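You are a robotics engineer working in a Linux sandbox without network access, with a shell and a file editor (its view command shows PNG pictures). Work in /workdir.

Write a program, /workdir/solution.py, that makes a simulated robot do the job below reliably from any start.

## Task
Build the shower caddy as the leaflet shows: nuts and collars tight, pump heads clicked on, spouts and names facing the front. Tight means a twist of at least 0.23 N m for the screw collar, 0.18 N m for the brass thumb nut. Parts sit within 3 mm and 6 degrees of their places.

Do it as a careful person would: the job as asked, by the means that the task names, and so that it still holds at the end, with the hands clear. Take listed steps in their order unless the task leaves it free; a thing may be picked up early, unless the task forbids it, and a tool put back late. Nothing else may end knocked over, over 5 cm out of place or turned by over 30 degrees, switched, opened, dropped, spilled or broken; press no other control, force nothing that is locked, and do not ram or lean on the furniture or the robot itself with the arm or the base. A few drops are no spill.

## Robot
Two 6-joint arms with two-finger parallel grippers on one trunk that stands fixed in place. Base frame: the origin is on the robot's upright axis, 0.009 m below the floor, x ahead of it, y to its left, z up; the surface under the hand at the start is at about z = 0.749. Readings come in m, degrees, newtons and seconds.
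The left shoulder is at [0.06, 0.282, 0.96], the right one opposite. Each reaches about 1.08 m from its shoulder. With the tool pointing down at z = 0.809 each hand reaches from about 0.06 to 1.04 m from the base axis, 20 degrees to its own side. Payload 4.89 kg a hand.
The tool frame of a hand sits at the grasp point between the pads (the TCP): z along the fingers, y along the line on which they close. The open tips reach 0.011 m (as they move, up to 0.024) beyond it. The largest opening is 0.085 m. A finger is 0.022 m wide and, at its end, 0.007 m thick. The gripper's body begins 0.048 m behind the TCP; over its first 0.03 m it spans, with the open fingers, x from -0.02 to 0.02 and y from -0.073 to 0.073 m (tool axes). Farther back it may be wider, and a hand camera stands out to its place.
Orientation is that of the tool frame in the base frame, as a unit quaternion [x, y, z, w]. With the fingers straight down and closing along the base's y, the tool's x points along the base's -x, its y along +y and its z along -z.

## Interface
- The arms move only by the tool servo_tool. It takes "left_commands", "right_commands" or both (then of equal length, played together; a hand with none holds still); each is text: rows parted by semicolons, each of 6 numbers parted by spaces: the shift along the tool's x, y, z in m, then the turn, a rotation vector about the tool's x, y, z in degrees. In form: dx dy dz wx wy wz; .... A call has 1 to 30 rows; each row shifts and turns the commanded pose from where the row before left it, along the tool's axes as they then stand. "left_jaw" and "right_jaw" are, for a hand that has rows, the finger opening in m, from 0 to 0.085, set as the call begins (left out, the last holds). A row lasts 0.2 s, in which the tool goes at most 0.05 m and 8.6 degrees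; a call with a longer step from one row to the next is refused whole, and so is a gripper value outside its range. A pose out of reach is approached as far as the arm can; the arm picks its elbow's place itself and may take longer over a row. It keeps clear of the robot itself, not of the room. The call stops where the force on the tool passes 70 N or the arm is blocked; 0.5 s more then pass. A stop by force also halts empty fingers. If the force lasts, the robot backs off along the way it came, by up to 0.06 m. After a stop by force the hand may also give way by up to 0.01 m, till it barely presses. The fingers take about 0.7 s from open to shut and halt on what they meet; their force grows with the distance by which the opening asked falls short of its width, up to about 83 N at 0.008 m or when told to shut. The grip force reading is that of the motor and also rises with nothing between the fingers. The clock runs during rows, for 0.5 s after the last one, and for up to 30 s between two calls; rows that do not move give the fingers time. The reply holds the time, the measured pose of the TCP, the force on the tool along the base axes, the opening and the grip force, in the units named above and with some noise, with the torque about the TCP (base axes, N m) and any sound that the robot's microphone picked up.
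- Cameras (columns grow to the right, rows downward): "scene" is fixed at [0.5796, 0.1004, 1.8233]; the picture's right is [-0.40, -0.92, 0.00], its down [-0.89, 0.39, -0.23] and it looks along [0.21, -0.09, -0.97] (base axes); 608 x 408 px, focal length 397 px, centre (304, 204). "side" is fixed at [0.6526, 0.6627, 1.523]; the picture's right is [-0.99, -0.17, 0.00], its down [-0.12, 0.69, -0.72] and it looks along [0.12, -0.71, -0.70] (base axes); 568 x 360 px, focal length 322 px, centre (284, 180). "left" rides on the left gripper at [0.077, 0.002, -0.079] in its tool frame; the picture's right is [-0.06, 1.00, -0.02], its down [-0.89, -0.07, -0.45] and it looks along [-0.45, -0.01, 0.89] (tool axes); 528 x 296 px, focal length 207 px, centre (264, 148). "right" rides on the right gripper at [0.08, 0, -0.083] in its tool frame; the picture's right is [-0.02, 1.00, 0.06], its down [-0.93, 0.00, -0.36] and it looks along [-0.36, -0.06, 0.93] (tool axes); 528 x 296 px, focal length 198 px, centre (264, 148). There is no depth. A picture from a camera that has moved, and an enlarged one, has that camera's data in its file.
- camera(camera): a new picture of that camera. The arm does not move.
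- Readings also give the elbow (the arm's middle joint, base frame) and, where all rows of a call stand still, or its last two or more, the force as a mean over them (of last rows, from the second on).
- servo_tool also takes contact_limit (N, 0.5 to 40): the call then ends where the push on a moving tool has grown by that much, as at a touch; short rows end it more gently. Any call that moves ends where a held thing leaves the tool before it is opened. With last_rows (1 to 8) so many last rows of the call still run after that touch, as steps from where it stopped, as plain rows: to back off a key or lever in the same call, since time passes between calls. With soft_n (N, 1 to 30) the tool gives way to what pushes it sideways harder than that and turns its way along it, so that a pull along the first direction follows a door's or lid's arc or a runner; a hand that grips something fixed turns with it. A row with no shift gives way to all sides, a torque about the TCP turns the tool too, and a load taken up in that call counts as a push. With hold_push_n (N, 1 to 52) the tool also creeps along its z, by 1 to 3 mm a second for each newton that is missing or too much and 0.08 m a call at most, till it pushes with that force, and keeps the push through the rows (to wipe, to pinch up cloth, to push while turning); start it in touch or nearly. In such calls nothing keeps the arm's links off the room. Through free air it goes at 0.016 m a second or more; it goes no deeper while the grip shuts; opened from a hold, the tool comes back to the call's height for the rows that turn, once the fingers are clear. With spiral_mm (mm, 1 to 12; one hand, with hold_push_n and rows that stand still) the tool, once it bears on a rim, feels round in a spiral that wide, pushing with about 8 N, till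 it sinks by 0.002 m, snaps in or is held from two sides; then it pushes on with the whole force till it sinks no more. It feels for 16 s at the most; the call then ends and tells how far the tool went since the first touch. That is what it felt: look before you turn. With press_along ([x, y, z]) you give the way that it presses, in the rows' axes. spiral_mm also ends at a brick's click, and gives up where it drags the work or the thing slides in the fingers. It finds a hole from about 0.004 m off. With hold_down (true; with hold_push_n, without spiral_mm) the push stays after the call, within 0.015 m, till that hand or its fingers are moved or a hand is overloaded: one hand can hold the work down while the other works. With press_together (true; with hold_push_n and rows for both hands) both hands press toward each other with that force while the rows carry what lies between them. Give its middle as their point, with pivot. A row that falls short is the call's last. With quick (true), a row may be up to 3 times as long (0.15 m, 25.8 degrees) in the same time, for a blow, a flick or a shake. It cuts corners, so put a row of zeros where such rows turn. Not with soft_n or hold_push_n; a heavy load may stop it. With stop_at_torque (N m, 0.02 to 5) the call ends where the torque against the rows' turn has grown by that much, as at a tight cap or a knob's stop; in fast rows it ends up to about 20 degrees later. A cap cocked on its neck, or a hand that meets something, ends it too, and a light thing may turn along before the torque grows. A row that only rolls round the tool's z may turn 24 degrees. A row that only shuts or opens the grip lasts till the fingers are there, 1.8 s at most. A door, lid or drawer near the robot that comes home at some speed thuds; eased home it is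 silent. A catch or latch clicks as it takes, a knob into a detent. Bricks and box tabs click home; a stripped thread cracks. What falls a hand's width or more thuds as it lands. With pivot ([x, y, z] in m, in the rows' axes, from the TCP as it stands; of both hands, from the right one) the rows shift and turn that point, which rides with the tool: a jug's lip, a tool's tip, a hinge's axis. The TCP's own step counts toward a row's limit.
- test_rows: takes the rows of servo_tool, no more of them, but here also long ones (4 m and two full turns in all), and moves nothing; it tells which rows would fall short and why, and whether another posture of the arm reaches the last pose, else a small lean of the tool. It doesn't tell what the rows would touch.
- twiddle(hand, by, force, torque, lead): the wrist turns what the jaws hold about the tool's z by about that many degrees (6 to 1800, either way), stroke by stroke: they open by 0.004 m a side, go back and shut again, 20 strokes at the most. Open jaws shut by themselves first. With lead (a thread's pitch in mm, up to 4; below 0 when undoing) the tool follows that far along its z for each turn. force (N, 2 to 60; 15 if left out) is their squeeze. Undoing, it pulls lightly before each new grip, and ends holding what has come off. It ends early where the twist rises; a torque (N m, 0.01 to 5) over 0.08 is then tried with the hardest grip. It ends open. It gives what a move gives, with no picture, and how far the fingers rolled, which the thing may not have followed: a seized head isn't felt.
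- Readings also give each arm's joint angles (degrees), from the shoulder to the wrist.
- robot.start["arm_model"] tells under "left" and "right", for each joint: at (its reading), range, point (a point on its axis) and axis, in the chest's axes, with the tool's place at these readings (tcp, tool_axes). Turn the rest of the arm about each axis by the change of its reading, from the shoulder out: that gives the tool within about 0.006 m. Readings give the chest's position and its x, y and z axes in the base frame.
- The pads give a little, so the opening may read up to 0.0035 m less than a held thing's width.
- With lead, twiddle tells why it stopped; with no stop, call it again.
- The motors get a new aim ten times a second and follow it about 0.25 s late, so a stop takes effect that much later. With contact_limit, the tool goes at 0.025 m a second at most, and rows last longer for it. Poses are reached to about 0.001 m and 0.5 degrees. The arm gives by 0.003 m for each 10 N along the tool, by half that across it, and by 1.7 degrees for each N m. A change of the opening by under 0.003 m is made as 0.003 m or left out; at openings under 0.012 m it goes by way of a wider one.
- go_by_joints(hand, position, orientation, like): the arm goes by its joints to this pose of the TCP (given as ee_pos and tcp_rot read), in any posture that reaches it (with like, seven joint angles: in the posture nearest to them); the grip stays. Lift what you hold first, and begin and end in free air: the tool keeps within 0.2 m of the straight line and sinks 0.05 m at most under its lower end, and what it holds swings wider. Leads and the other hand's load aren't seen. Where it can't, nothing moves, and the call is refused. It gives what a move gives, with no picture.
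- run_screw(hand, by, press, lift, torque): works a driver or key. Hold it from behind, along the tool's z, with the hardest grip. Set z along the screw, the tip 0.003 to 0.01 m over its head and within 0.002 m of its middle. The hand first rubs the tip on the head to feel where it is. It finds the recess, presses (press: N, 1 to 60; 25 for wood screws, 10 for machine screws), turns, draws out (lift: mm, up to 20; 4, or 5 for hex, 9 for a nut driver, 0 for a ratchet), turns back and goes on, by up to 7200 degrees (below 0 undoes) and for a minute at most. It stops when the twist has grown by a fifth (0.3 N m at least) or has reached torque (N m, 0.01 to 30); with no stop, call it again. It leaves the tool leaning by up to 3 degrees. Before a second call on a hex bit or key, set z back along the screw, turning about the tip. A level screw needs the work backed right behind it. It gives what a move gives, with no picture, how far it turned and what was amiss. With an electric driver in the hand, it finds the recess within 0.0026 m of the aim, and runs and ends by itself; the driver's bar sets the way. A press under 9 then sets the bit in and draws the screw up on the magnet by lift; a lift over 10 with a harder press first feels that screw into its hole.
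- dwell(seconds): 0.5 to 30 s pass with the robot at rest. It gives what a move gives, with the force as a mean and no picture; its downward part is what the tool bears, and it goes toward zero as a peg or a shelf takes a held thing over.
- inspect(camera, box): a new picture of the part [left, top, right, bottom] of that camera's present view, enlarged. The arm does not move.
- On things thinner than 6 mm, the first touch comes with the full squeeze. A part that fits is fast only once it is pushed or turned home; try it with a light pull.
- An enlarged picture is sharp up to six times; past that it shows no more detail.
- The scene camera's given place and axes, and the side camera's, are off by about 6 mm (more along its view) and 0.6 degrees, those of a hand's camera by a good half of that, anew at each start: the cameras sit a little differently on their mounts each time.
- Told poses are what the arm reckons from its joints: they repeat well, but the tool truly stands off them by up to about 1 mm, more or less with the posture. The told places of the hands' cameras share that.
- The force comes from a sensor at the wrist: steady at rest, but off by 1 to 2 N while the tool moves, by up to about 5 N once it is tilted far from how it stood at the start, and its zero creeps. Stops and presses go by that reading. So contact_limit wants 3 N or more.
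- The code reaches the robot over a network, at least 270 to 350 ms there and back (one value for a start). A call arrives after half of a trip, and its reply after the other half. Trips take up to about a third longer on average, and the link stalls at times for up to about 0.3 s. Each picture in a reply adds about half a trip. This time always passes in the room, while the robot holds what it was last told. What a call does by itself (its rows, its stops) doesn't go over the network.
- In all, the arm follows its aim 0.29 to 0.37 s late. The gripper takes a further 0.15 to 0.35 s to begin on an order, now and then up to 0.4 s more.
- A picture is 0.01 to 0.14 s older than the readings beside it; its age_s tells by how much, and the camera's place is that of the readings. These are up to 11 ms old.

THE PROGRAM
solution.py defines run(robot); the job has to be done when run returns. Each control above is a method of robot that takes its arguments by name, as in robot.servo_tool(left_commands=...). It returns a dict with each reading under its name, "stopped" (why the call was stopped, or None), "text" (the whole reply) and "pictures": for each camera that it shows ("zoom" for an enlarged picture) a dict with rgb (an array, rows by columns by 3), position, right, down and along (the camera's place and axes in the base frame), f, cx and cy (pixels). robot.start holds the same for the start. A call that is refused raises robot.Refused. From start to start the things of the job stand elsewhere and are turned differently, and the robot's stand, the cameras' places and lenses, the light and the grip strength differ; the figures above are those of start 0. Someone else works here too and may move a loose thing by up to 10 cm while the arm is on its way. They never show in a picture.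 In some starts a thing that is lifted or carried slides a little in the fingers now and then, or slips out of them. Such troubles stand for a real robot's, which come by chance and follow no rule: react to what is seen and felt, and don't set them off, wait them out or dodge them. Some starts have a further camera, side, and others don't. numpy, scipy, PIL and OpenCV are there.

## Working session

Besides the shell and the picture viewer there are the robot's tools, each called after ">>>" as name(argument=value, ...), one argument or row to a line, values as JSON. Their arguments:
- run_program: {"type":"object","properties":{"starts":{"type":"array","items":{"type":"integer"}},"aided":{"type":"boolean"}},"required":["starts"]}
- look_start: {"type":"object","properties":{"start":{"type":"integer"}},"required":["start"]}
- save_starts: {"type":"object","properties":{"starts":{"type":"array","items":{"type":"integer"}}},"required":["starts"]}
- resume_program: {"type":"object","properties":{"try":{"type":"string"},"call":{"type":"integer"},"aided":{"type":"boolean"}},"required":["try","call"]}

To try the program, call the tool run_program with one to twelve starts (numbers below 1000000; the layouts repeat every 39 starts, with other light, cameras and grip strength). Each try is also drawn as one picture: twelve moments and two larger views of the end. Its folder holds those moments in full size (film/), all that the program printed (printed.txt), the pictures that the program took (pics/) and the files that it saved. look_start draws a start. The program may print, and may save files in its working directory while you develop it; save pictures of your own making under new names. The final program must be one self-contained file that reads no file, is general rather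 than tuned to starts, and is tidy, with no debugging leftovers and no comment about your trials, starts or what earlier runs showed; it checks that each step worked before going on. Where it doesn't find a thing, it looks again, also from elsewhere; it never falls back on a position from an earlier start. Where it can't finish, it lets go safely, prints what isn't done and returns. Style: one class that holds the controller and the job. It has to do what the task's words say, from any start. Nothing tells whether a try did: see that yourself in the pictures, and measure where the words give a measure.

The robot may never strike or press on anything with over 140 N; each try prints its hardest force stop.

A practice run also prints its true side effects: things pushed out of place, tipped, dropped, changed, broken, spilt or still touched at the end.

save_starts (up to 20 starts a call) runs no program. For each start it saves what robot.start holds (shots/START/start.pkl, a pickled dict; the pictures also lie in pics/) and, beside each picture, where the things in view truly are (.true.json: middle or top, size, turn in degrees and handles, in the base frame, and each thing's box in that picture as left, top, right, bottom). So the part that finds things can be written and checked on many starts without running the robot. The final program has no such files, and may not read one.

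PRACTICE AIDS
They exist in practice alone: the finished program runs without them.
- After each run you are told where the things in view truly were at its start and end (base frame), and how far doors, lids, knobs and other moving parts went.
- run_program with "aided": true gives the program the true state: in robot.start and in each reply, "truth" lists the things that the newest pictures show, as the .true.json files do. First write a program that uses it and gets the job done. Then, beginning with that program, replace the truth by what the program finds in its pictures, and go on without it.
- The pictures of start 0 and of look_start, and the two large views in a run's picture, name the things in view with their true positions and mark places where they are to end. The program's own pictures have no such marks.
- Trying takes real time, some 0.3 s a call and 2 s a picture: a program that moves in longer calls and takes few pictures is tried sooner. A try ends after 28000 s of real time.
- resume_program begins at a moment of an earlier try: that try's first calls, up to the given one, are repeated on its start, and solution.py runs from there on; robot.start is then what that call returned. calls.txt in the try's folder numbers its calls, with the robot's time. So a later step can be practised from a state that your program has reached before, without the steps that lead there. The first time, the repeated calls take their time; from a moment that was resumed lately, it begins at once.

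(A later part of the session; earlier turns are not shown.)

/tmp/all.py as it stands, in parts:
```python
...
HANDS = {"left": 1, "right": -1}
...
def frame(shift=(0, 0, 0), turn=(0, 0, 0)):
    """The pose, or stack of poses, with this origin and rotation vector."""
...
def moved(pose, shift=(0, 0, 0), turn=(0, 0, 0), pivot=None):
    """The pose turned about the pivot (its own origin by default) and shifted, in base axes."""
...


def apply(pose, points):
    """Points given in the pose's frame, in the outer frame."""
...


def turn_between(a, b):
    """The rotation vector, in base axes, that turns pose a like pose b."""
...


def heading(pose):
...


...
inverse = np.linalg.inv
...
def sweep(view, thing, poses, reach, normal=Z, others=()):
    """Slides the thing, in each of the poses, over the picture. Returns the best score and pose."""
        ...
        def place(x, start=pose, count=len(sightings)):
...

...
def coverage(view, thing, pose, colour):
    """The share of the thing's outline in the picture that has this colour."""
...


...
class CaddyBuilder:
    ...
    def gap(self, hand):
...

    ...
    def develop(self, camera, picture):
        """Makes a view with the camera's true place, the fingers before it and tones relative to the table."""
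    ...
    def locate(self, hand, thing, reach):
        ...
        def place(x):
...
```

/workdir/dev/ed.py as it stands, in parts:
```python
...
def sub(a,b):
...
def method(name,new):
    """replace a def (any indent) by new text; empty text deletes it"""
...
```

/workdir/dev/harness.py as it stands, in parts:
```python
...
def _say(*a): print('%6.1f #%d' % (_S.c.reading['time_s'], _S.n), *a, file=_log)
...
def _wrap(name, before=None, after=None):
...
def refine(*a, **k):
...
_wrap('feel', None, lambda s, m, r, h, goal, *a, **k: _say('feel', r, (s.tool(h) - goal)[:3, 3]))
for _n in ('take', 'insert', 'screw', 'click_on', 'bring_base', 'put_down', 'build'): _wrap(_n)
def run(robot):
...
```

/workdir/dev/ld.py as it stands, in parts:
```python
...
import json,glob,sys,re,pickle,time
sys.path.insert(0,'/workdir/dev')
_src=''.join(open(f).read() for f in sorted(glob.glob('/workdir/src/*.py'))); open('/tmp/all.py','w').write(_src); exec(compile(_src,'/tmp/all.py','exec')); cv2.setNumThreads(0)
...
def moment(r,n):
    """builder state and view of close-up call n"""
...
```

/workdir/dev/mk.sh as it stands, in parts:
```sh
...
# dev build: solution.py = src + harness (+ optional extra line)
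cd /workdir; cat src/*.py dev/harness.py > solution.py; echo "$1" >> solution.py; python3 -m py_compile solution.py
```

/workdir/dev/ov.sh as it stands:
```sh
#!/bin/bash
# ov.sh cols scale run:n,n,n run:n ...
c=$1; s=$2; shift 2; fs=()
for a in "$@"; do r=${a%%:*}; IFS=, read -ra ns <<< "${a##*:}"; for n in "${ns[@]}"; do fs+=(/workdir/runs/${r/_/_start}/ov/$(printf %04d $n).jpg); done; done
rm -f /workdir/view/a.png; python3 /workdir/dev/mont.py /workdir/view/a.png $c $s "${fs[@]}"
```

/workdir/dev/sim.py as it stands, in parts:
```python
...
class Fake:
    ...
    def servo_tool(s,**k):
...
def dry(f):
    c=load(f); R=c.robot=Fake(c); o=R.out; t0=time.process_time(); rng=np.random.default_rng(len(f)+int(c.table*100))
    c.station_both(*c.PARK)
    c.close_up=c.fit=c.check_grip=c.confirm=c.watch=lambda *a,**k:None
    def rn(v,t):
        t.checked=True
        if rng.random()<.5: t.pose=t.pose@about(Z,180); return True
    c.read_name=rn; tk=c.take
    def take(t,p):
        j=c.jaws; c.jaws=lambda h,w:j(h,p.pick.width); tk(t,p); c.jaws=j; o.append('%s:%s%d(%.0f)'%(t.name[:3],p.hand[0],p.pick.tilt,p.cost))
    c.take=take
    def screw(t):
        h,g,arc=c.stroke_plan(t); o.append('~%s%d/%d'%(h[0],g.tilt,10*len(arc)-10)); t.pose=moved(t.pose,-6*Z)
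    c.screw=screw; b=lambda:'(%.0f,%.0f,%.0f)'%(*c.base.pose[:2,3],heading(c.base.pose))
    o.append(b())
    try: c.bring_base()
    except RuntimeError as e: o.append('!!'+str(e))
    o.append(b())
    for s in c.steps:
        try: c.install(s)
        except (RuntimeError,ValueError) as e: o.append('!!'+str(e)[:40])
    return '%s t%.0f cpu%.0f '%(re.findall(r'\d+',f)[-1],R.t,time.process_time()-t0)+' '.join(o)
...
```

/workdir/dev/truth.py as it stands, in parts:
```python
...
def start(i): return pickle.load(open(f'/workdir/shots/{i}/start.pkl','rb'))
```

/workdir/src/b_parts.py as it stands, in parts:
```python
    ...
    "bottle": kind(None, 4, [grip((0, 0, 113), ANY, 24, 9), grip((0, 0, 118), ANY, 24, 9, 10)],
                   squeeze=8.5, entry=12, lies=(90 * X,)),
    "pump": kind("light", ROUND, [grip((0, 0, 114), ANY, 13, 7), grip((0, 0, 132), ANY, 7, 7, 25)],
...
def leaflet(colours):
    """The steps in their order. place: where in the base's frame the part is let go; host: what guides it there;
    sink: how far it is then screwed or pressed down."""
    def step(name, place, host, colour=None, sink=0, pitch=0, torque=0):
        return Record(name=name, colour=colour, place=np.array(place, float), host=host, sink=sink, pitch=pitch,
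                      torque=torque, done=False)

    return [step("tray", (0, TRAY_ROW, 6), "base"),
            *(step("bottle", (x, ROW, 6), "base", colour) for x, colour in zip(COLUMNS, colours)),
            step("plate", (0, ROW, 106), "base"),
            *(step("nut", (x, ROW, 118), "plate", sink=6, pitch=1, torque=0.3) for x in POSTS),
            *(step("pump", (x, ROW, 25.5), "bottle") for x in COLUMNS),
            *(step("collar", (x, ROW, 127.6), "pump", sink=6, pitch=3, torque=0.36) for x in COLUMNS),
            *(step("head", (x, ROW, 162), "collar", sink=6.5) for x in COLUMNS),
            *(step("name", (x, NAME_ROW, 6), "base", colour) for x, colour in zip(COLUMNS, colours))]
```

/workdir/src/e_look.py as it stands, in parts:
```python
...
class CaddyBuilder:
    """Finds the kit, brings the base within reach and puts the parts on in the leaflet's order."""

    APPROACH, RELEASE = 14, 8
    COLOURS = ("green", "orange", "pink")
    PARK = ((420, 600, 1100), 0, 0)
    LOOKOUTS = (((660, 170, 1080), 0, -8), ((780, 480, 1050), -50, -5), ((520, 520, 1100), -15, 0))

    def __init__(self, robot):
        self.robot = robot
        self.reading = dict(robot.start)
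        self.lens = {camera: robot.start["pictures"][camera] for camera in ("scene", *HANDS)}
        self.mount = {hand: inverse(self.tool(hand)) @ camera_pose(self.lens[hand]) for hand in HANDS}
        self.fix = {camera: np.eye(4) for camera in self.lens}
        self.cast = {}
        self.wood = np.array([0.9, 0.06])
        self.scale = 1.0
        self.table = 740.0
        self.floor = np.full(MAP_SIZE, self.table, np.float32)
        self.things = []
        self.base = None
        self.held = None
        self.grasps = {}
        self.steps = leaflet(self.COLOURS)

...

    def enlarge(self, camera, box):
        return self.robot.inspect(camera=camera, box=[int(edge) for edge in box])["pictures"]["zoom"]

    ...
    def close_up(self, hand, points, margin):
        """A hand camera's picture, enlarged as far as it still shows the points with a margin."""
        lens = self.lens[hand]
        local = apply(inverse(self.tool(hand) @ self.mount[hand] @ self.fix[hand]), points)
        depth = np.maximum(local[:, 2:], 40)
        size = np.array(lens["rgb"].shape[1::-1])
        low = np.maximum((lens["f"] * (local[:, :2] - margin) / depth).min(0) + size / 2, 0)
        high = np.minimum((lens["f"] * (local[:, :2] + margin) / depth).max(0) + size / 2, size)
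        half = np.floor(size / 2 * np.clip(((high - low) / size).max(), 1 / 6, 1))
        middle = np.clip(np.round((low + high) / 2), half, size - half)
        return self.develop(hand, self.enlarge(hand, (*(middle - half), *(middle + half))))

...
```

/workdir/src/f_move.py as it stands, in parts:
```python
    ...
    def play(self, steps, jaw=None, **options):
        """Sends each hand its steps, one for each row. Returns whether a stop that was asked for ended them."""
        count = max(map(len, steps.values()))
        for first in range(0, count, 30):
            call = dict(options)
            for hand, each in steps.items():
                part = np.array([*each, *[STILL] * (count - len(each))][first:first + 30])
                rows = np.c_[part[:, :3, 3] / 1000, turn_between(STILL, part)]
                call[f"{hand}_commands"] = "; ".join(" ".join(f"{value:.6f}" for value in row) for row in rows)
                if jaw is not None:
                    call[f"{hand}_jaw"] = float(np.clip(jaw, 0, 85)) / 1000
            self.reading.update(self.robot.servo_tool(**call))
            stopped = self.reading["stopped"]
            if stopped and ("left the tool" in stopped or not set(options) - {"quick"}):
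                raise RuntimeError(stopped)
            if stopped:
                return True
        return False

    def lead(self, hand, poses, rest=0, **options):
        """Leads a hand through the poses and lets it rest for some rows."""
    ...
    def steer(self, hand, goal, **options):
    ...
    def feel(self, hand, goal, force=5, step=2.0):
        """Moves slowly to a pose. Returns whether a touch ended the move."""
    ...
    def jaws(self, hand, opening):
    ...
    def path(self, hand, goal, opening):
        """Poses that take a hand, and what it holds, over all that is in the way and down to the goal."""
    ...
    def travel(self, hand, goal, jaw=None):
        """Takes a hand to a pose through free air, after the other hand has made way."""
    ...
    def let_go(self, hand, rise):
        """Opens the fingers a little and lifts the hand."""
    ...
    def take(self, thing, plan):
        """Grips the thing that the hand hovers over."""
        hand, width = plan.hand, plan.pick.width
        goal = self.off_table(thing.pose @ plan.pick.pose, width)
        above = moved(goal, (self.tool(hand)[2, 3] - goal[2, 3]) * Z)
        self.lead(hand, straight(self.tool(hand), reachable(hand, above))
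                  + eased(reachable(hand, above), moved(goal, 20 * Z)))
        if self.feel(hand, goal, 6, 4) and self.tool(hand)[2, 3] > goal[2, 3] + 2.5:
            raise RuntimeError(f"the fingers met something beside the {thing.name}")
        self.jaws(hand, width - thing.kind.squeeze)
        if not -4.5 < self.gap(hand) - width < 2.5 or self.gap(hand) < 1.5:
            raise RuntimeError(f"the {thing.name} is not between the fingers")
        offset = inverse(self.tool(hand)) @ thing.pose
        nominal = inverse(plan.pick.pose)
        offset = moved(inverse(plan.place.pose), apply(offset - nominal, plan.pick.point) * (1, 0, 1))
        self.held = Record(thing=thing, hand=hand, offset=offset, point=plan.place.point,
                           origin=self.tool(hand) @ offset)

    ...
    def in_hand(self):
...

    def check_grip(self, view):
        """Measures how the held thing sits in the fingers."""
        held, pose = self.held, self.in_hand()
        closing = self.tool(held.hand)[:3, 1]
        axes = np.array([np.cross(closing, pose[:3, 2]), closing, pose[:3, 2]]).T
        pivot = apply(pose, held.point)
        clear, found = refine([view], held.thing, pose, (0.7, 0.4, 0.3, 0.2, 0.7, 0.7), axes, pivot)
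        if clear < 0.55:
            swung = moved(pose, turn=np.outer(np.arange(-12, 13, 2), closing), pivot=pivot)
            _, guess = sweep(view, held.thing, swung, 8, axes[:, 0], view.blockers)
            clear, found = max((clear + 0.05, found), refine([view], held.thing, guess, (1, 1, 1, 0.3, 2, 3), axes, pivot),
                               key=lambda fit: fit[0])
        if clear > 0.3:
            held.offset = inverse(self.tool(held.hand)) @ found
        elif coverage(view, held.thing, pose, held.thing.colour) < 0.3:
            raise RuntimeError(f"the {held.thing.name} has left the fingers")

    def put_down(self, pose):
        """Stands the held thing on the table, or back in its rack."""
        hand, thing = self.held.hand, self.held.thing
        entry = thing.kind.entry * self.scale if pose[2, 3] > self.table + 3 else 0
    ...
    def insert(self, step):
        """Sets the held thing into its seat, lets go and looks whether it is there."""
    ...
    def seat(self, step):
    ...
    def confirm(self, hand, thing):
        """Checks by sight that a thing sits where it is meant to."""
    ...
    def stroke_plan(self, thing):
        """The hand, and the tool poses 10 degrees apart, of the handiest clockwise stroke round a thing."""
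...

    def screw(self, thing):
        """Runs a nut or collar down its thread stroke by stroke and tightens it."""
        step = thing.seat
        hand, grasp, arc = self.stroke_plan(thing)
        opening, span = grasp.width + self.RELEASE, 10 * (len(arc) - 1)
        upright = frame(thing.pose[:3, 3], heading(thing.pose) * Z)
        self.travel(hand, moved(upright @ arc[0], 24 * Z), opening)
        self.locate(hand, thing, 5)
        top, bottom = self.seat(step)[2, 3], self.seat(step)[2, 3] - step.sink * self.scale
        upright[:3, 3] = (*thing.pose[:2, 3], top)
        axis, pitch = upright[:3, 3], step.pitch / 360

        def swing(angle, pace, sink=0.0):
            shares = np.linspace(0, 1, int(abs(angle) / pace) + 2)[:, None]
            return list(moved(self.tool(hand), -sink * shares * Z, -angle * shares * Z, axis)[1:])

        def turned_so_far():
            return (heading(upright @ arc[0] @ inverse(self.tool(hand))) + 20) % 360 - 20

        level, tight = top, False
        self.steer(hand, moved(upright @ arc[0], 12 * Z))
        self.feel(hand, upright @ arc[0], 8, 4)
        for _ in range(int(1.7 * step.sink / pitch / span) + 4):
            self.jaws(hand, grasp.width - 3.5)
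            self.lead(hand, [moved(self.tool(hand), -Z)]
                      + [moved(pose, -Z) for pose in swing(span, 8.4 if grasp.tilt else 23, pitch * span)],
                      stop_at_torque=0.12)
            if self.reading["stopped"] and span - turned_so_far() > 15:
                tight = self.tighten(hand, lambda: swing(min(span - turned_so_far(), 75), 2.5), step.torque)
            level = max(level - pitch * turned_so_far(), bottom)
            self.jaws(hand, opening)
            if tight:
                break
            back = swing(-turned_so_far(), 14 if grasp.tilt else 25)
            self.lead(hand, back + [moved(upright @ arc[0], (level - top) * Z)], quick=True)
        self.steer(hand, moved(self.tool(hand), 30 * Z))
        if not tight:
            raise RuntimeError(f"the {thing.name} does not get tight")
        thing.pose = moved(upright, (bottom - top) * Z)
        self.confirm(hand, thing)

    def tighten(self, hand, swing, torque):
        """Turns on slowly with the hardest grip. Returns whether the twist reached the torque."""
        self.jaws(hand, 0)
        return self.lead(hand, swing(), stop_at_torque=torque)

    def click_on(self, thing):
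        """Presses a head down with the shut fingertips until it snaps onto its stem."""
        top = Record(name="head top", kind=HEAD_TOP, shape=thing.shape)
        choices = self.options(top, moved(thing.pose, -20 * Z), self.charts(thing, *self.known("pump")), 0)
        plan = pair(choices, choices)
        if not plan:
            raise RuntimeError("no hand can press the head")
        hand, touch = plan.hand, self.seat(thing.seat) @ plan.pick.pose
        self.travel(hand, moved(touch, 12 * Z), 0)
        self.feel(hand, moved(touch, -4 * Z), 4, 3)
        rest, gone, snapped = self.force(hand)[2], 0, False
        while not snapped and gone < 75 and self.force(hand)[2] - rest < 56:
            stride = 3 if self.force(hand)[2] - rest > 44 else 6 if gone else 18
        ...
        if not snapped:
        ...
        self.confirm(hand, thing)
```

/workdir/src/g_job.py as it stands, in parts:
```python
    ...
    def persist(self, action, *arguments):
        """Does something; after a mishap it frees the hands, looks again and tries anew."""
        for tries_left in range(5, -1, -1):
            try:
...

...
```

```bash
cd /workdir && python3 - <<'EOF'
import sys; sys.path.insert(0,'/workdir/dev')
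from ed import *
method('check_grip','''
    def check_grip(self, view):
        """Measures how the held thing sits in the fingers."""
        held, thing, tool = self.held, self.held.thing, self.tool(self.held.hand)
        give = min(self.gap(held.hand) / held.width, 1) if thing.name == "bottle" else 1
        squash = tool @ np.diag([1, give, 1, 1]) @ inverse(tool)
        pose, closing = squash @ self.in_hand(), tool[:3, 1]
        axes = np.array([np.cross(closing, pose[:3, 2]), closing, pose[:3, 2]]).T
        pivot = apply(pose, held.point)
        clear, found = refine([view], thing, pose, (0.7, 0.4, 0.3, 0.2, 0.7, 1), axes, pivot)
        if clear < 0.58:
            swung = moved(pose, turn=np.outer(np.arange(-12, 13, 2), closing), pivot=pivot)
            _, guess = sweep(view, thing, swung, 8, axes[:, 0], view.blockers)
            slid = refine([view], thing, guess, (1, 1, 1, 0.3, 2, 3), axes, pivot)
            clear, found = slid if slid[0] > max(clear + 0.08, 0.5) else (clear, found)
        if clear > 0.3:
            held.offset = inverse(squash @ tool) @ found
        elif coverage(view, thing, pose, thing.colour) < 0.3:
            raise RuntimeError(f"the {thing.name} has left the fingers")
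''')
sub('offset=offset, point=plan.place.point,','offset=offset, point=plan.place.point, width=width,')
sub('squeeze=8.5, entry=12','squeeze=7.5, entry=12')
method('tool','''
    def note(self, reply):
        self.reading = reply
        for hand in HANDS:
            turn = np.degrees(Rotation.from_quat(reply[f"{hand}_tcp_rot"]).as_rotvec())
            self.tools[hand] = frame(1000 * np.array(reply[f"{hand}_ee_pos"]), turn)

    def tool(self, hand):
        return self.tools[hand]
''')
sub('''        self.reading = dict(robot.start)
''','''        self.reading, self.tools = None, {}
        self.note(robot.start)
''')
sub('self.reading.update(self.robot.servo_tool(**call))','self.note(self.robot.servo_tool(**call))')
sub('''        return self.develop(hand, self.enlarge(hand, (*(middle - half), *(middle + half))))''','''        view = self.develop(hand, self.enlarge(hand, (*(middle - half), *(middle + half))))
        self.tools[hand] = view.tool
        return view''')
sub('''    def enlarge(self''','''    def twist(self, hand):
        return self.reading[f"{hand}_wrist_torque"][2]

    def enlarge(self''')
method('screw','''
    def screw(self, thing):
        """Runs a nut or collar down its thread stroke by stroke and tightens it."""
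        step = thing.seat
        hand, grasp, arc = self.stroke_plan(thing)
        opening, span = grasp.width + self.RELEASE, 10 * (len(arc) - 1)
        upright = frame(thing.pose[:3, 3], heading(thing.pose) * Z)
        self.travel(hand, moved(upright @ arc[0], 24 * Z), opening)
        self.locate(hand, thing, 5)
        upright[:2, 3] = thing.pose[:2, 3]
        axis, pitch = upright[:3, 3], step.pitch / 360
        depth = axis[2] - self.seat(step)[2, 3] + step.sink * self.scale

        def swing(angle, pace, sink=0.0):
            shares = np.linspace(0, 1, int(abs(angle) / pace) + 2)[:, None]
            return list(moved(self.tool(hand), -sink * shares * Z, -angle * shares * Z, axis)[1:])

        def swung():
            return (heading(upright @ arc[0] @ inverse(self.tool(hand))) + 20) % 360 - 20

        def tighten(torque):
            self.jaws(hand, 0)
            slack = self.twist(hand)
            return (self.lead(hand, swing(min(span - swung() - 15, 60), 2.5), stop_at_torque=0.17)
                    and self.lead(hand, swing(15, 2.5), stop_at_torque=torque + max(slack - self.twist(hand), 0)))

        sunk, margin, tight = 0.0, 0.13, False
        self.steer(hand, moved(upright @ arc[0], 12 * Z))
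        self.feel(hand, upright @ arc[0], 8, 4)
        for _ in range(int(1.7 * step.sink / pitch / span) + 6):
            stroke = [self.tool(hand)] * 2 + [moved(pose, -Z) for pose in swing(span, 8.4 if grasp.tilt else 23, pitch * span)]
            snug = self.lead(hand, stroke, jaw=grasp.width - 3.5, stop_at_torque=0.12 + 0.006 * abs(grasp.tilt))
            if snug and span - swung() > 25:
                tight = tighten(step.torque + margin)
                margin *= 0.7 if sunk >= depth else 1
            if tight:
                break
            sunk = min(sunk + pitch * swung(), depth)
            back = [self.tool(hand)] * 2 + swing(-swung(), 14 if grasp.tilt else 25)
            self.lead(hand, back + [moved(upright @ arc[0], -sunk * Z)], jaw=opening, quick=True)
        self.let_go(hand, 30)
        thing.pose = moved(upright, -depth * Z)
        if not tight:
            raise RuntimeError(f"the {thing.name} does not get tight")
        self.confirm(hand, thing)
''')
import re
s=open('src/f_move.py').read(); i=s.index('    def tighten(self'); j=s.index('    def click_on'); open('src/f_move.py','w').write(s[:i]+s[j:])
sub('torque=0.3)','torque=0.18)'); sub('torque=0.36)','torque=0.23)')
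sub('range(5, -1, -1)','reversed(range(self.TRIES))')
sub('    APPROACH, RELEASE = 14, 8\n','    APPROACH, RELEASE = 14, 8\n    TRIES = 6\n')
s=open('dev/harness.py').read()
s=s.replace("for _n in ('take'","_wrap('steer', None, lambda s, m, r, h, goal, *a, **k: s.held and _say('steer', (s.tool(h) - goal)[:3, 3], turn_between(goal, s.tool(h))))\nCaddyBuilder.TRIES = 2\nfor _n in ('take'")
open('dev/harness.py','w').write(s)
EOF
dev/mk.sh "STEPS=[0,1,2,3,4]+list(range(7,19))"
```

```text
(no output)
```

>>> run_program(
  starts=[1,2,5,6],
)

```text
start 1: the program ran to its end; ended at 659 s after 259 calls; force stops 0; side effects: none; picture: runs/014_start1/film.png
truly, at the start (base frame, m): caddy base middle [0.853, -0.026, 0.796], turned -79.0 degrees; green caddy bottle middle [0.888, 0.196, 0.793], turned -168.0 degrees; dip tube pump middle [0.841, -0.292, 0.811], turned 19.0 degrees; green name plate middle [0.699, -0.241, 0.751], turned -109.0 degrees; orange caddy bottle middle [0.973, 0.316, 0.793], turned 60.0 degrees; dip tube pump middle [0.801, -0.329, 0.811], turned 1.0 degrees; orange name plate middle [0.644, -0.397, 0.751], turned -109.0 degrees; pink caddy bottle middle [0.845, 0.292, 0.793], turned -79.0 degrees; dip tube pump middle [0.76, -0.367, 0.811], turned 175.0 degrees; pink name plate middle [0.667, -0.331, 0.751], turned 72.0 degrees; lock plate middle [0.723, 0.028, 0.746], turned -86.0 degrees; white drip tray middle [0.635, 0.064, 0.741], turned -89.0 degrees; screw collar middle [0.781, 0.249, 0.739], turned -102.0 degrees; pump head middle [0.651, 0.234, 0.741], turned -82.0 degrees; screw collar middle [0.752, 0.318, 0.739], turned -107.0 degrees; pump head middle [0.686, 0.343, 0.741], turned -140.0 degrees
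truly, at the end (base frame, m): caddy base middle [0.855, -0.027, 0.796], turned -80.0 degrees; green caddy bottle middle [0.871, 0.046, 0.8], turned -171.0 degrees; dip tube pump middle [0.871, 0.046, 0.827], turned 63.0 degrees; green name plate middle [0.699, -0.241, 0.751], turned -109.0 degrees; orange caddy bottle middle [0.883, -0.023, 0.8], turned 10.0 degrees; dip tube pump middle [0.884, -0.023, 0.827], turned 25.0 degrees; orange name plate middle [0.644, -0.397, 0.751], turned -109.0 degrees; pink caddy bottle middle [0.895, -0.091, 0.8], turned -80.0 degrees; dip tube pump middle [0.895, -0.091, 0.827], turned -163.0 degrees; pink name plate middle [0.667, -0.331, 0.751], turned 72.0 degrees; lock plate middle [0.884, -0.023, 0.84], turned -80.0 degrees; white drip tray middle [0.831, -0.031, 0.747], turned -80.0 degrees; screw collar middle [0.781, 0.249, 0.739], turned -102.0 degrees; pump head middle [0.651, 0.234, 0.741], turned -82.0 degrees; screw collar middle [0.757, 0.32, 0.739], turned -107.0 degrees; pump head middle [0.686, 0.343, 0.741], turned -140.0 degrees
the collar does not go in
the collar does not go in
Stopped: the collar does not go in. Not done: collar, collar, head, head, head, name, name, name

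start 2: the program ran to its end; ended at 471 s after 219 calls; force stops 0; side effects: none; picture: runs/014_start2/film.png
truly, at the start (base frame, m): caddy base middle [0.846, 0.013, 0.796], turned -81.0 degrees; green caddy bottle middle [0.954, 0.302, 0.792], turned -160.0 degrees; dip tube pump middle [0.908, -0.254, 0.81], turned -39.0 degrees; green name plate middle [0.775, -0.343, 0.752], turned 81.0 degrees; orange caddy bottle middle [0.846, 0.362, 0.792], turned 102.0 degrees; dip tube pump middle [0.939, -0.296, 0.81], turned -123.0 degrees; orange name plate middle [0.787, -0.264, 0.752], turned 81.0 degrees; pink caddy bottle middle [0.876, 0.251, 0.792], turned 3.0 degrees; dip tube pump middle [0.971, -0.339, 0.81], turned -9.0 degrees; pink name plate middle [0.799, -0.185, 0.752], turned 82.0 degrees; lock plate middle [0.653, 0.053, 0.748], turned -102.0 degrees; white drip tray middle [0.728, 0.034, 0.742], turned 90.0 degrees; screw collar middle [0.66, 0.31, 0.74], turned 59.0 degrees; pump head middle [0.682, 0.222, 0.743], turned -71.0 degrees; screw collar middle [0.814, 0.239, 0.74], turned -64.0 degrees; pump head middle [0.747, 0.212, 0.743], turned 91.0 degrees
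truly, at the end (base frame, m): caddy base middle [0.846, 0.013, 0.796], turned -81.0 degrees; green caddy bottle middle [0.863, 0.084, 0.799], turned -172.0 degrees; dip tube pump middle [0.863, 0.084, 0.825], turned -5.0 degrees; green name plate middle [0.775, -0.343, 0.752], turned 81.0 degrees; orange caddy bottle middle [0.873, 0.017, 0.799], turned 99.0 degrees; dip tube pump middle [0.872, 0.017, 0.826], turned -91.0 degrees; orange name plate middle [0.787, -0.264, 0.752], turned 81.0 degrees; pink caddy bottle middle [0.884, -0.05, 0.799], turned 9.0 degrees; dip tube pump middle [0.884, -0.05, 0.826], turned 12.0 degrees; pink name plate middle [0.799, -0.185, 0.752], turned 82.0 degrees; lock plate middle [0.874, 0.017, 0.838], turned -81.0 degrees; white drip tray middle [0.823, 0.009, 0.749], turned 99.0 degrees; screw collar middle [0.863, 0.084, 0.857], turned 54.0 degrees; pump head middle [0.682, 0.222, 0.743], turned -71.0 degrees; screw collar middle [0.814, 0.239, 0.74], turned -64.0 degrees; pump head middle [0.747, 0.212, 0.743], turned 91.0 degrees
the collar does not go in
the collar sits askew
Stopped: the collar sits askew. Not done: collar, collar, head, head, head, name, name, name

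start 5: the program ran to its end; ended at 305 s after 149 calls; force stops 0; side effects: none; picture: runs/014_start5/film.png
truly, at the start (base frame, m): caddy base middle [0.887, 0.151, 0.803], turned -93.0 degrees; green caddy bottle middle [0.62, 0.556, 0.799], turned -177.0 degrees; dip tube pump middle [0.954, -0.081, 0.819], turned 144.0 degrees; green name plate middle [0.837, -0.224, 0.754], turned -65.0 degrees; orange caddy bottle middle [0.844, 0.51, 0.799], turned 53.0 degrees; dip tube pump middle [0.966, -0.138, 0.819], turned -101.0 degrees; orange name plate middle [0.875, -0.305, 0.754], turned -65.0 degrees; pink caddy bottle middle [0.859, 0.429, 0.799], turned 22.0 degrees; dip tube pump middle [0.954, -0.211, 0.819], turned 170.0 degrees; pink name plate middle [0.798, -0.143, 0.754], turned 115.0 degrees; lock plate middle [0.728, 0.146, 0.747], turned 100.0 degrees; white drip tray middle [0.654, 0.125, 0.742], turned -76.0 degrees; screw collar middle [0.785, 0.37, 0.741], turned -69.0 degrees; pump head middle [0.622, 0.379, 0.743], turned 79.0 degrees; screw collar middle [0.622, 0.321, 0.741], turned 86.0 degrees; pump head middle [0.782, 0.424, 0.743], turned 84.0 degrees
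truly, at the end (base frame, m): caddy base middle [0.865, 0.132, 0.803], turned -87.0 degrees; green caddy bottle middle [0.891, 0.21, 0.807], turned -177.0 degrees; dip tube pump middle [0.956, -0.076, 0.819], turned 146.0 degrees; green name plate middle [0.837, -0.224, 0.754], turned -65.0 degrees; orange caddy bottle middle [0.895, 0.134, 0.807], turned 2.0 degrees; dip tube pump middle [0.968, -0.135, 0.819], turned -102.0 degrees; orange name plate middle [0.875, -0.305, 0.754], turned -65.0 degrees; pink caddy bottle middle [0.899, 0.059, 0.807], turned 3.0 degrees; dip tube pump middle [0.954, -0.208, 0.819], turned 169.0 degrees; pink name plate middle [0.798, -0.143, 0.754], turned 115.0 degrees; lock plate middle [0.896, 0.133, 0.85], turned 93.0 degrees; white drip tray middle [0.838, 0.132, 0.75], turned -87.0 degrees; screw collar middle [0.785, 0.37, 0.741], turned -69.0 degrees; pump head middle [0.622, 0.379, 0.743], turned 79.0 degrees; screw collar middle [0.622, 0.321, 0.741], turned 86.0 degrees; pump head middle [0.782, 0.424, 0.743], turned 84.0 degrees
the bottle is not where it should be
the bottle is not where it should be
Stopped: the bottle is not where it should be. Not done: pump, pump, pump, collar, collar, collar, head, head, head, name, name, name

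start 6: the program ran to its end; ended at 273 s after 152 calls; force stops 0; side effects: none; picture: runs/014_start6/film.png
truly, at the start (base frame, m): caddy base middle [0.908, -0.037, 0.808], turned -90.0 degrees; green caddy bottle middle [0.808, 0.48, 0.804], turned -33.0 degrees; dip tube pump middle [0.882, -0.264, 0.822], turned -175.0 degrees; green name plate middle [0.79, -0.335, 0.763], turned -81.0 degrees; orange caddy bottle middle [0.808, 0.322, 0.804], turned -5.0 degrees; dip tube pump middle [0.918, -0.303, 0.822], turned -47.0 degrees; orange name plate middle [0.778, -0.254, 0.763], turned 98.0 degrees; pink caddy bottle middle [0.666, 0.429, 0.804], turned -3.0 degrees; dip tube pump middle [0.955, -0.343, 0.822], turned 0.0 degrees; pink name plate middle [0.802, -0.416, 0.763], turned -82.0 degrees; lock plate middle [0.75, -0.032, 0.758], turned 87.0 degrees; white drip tray middle [0.668, -0.003, 0.752], turned -73.0 degrees; screw collar middle [0.864, 0.208, 0.751], turned -164.0 degrees; pump head middle [0.633, 0.168, 0.753], turned -75.0 degrees; screw collar middle [0.747, 0.195, 0.751], turned -88.0 degrees; pump head middle [0.715, 0.277, 0.753], turned -90.0 degrees
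truly, at the end (base frame, m): caddy base middle [0.882, -0.04, 0.808], turned -91.0 degrees; green caddy bottle middle [0.911, 0.028, 0.811], turned -92.0 degrees; dip tube pump middle [0.882, -0.264, 0.822], turned -175.0 degrees; green name plate middle [0.79, -0.335, 0.763], turned -81.0 degrees; orange caddy bottle middle [0.909, -0.04, 0.811], turned -1.0 degrees; dip tube pump middle [0.918, -0.303, 0.822], turned -47.0 degrees; orange name plate middle [0.778, -0.254, 0.763], turned 98.0 degrees; pink caddy bottle middle [0.908, -0.109, 0.811], turned -91.0 degrees; dip tube pump middle [0.955, -0.343, 0.822], turned 0.0 degrees; pink name plate middle [0.802, -0.416, 0.763], turned -82.0 degrees; lock plate middle [0.862, -0.037, 0.771], turned 86.0 degrees; white drip tray middle [0.857, -0.039, 0.759], turned -92.0 degrees; screw collar middle [0.864, 0.208, 0.751], turned -164.0 degrees; pump head middle [0.633, 0.168, 0.753], turned -75.0 degrees; screw collar middle [0.747, 0.195, 0.751], turned -88.0 degrees; pump head middle [0.715, 0.277, 0.753], turned -90.0 degrees
stopped in row 12 (right hand): the held thing left the tool; the commanded pose is now the measured one
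no hand can bring the plate to its seat
Stopped: no hand can bring the plate to its seat. Not done: plate, pump, pump, pump, collar, collar, collar, head, head, head, name, name, name
```

```bash
cd /workdir && ls && wc -l src/*.py dev/*.py
```

```text
__pycache__
dev
pics
runs
shots
solution.py
src
start0
view
   204 src/a_geometry.py
    81 src/b_parts.py
   227 src/c_vision.py
   166 src/d_plan.py
   359 src/e_look.py
   314 src/f_move.py
   139 src/g_job.py
    25 dev/e1.py
    39 dev/e2.py
    25 dev/e3.py
    21 dev/e3lib.py
    14 dev/e4.py
    37 dev/e5.py
    36 dev/e6.py
    27 dev/e7.py
    15 dev/e8.py
    23 dev/e9.py
    15 dev/ed.py
    11 dev/g1.py
    23 dev/g2.py
    29 dev/g3.py
    11 dev/g4.py
    65 dev/harness.py
    39 dev/ld.py
    65 dev/lib0.py
    15 dev/mont.py
    15 dev/ortho.py
    30 dev/s1.py
    47 dev/sim.py
     7 dev/t1.py
    16 dev/t2.py
    25 dev/t3.py
    38 dev/t4.py
     8 dev/t5.py
    18 dev/t6.py
    21 dev/t7.py
     5 dev/t8.py
     8 dev/truth.py
    73 dev/vis.py
  2336 total
```

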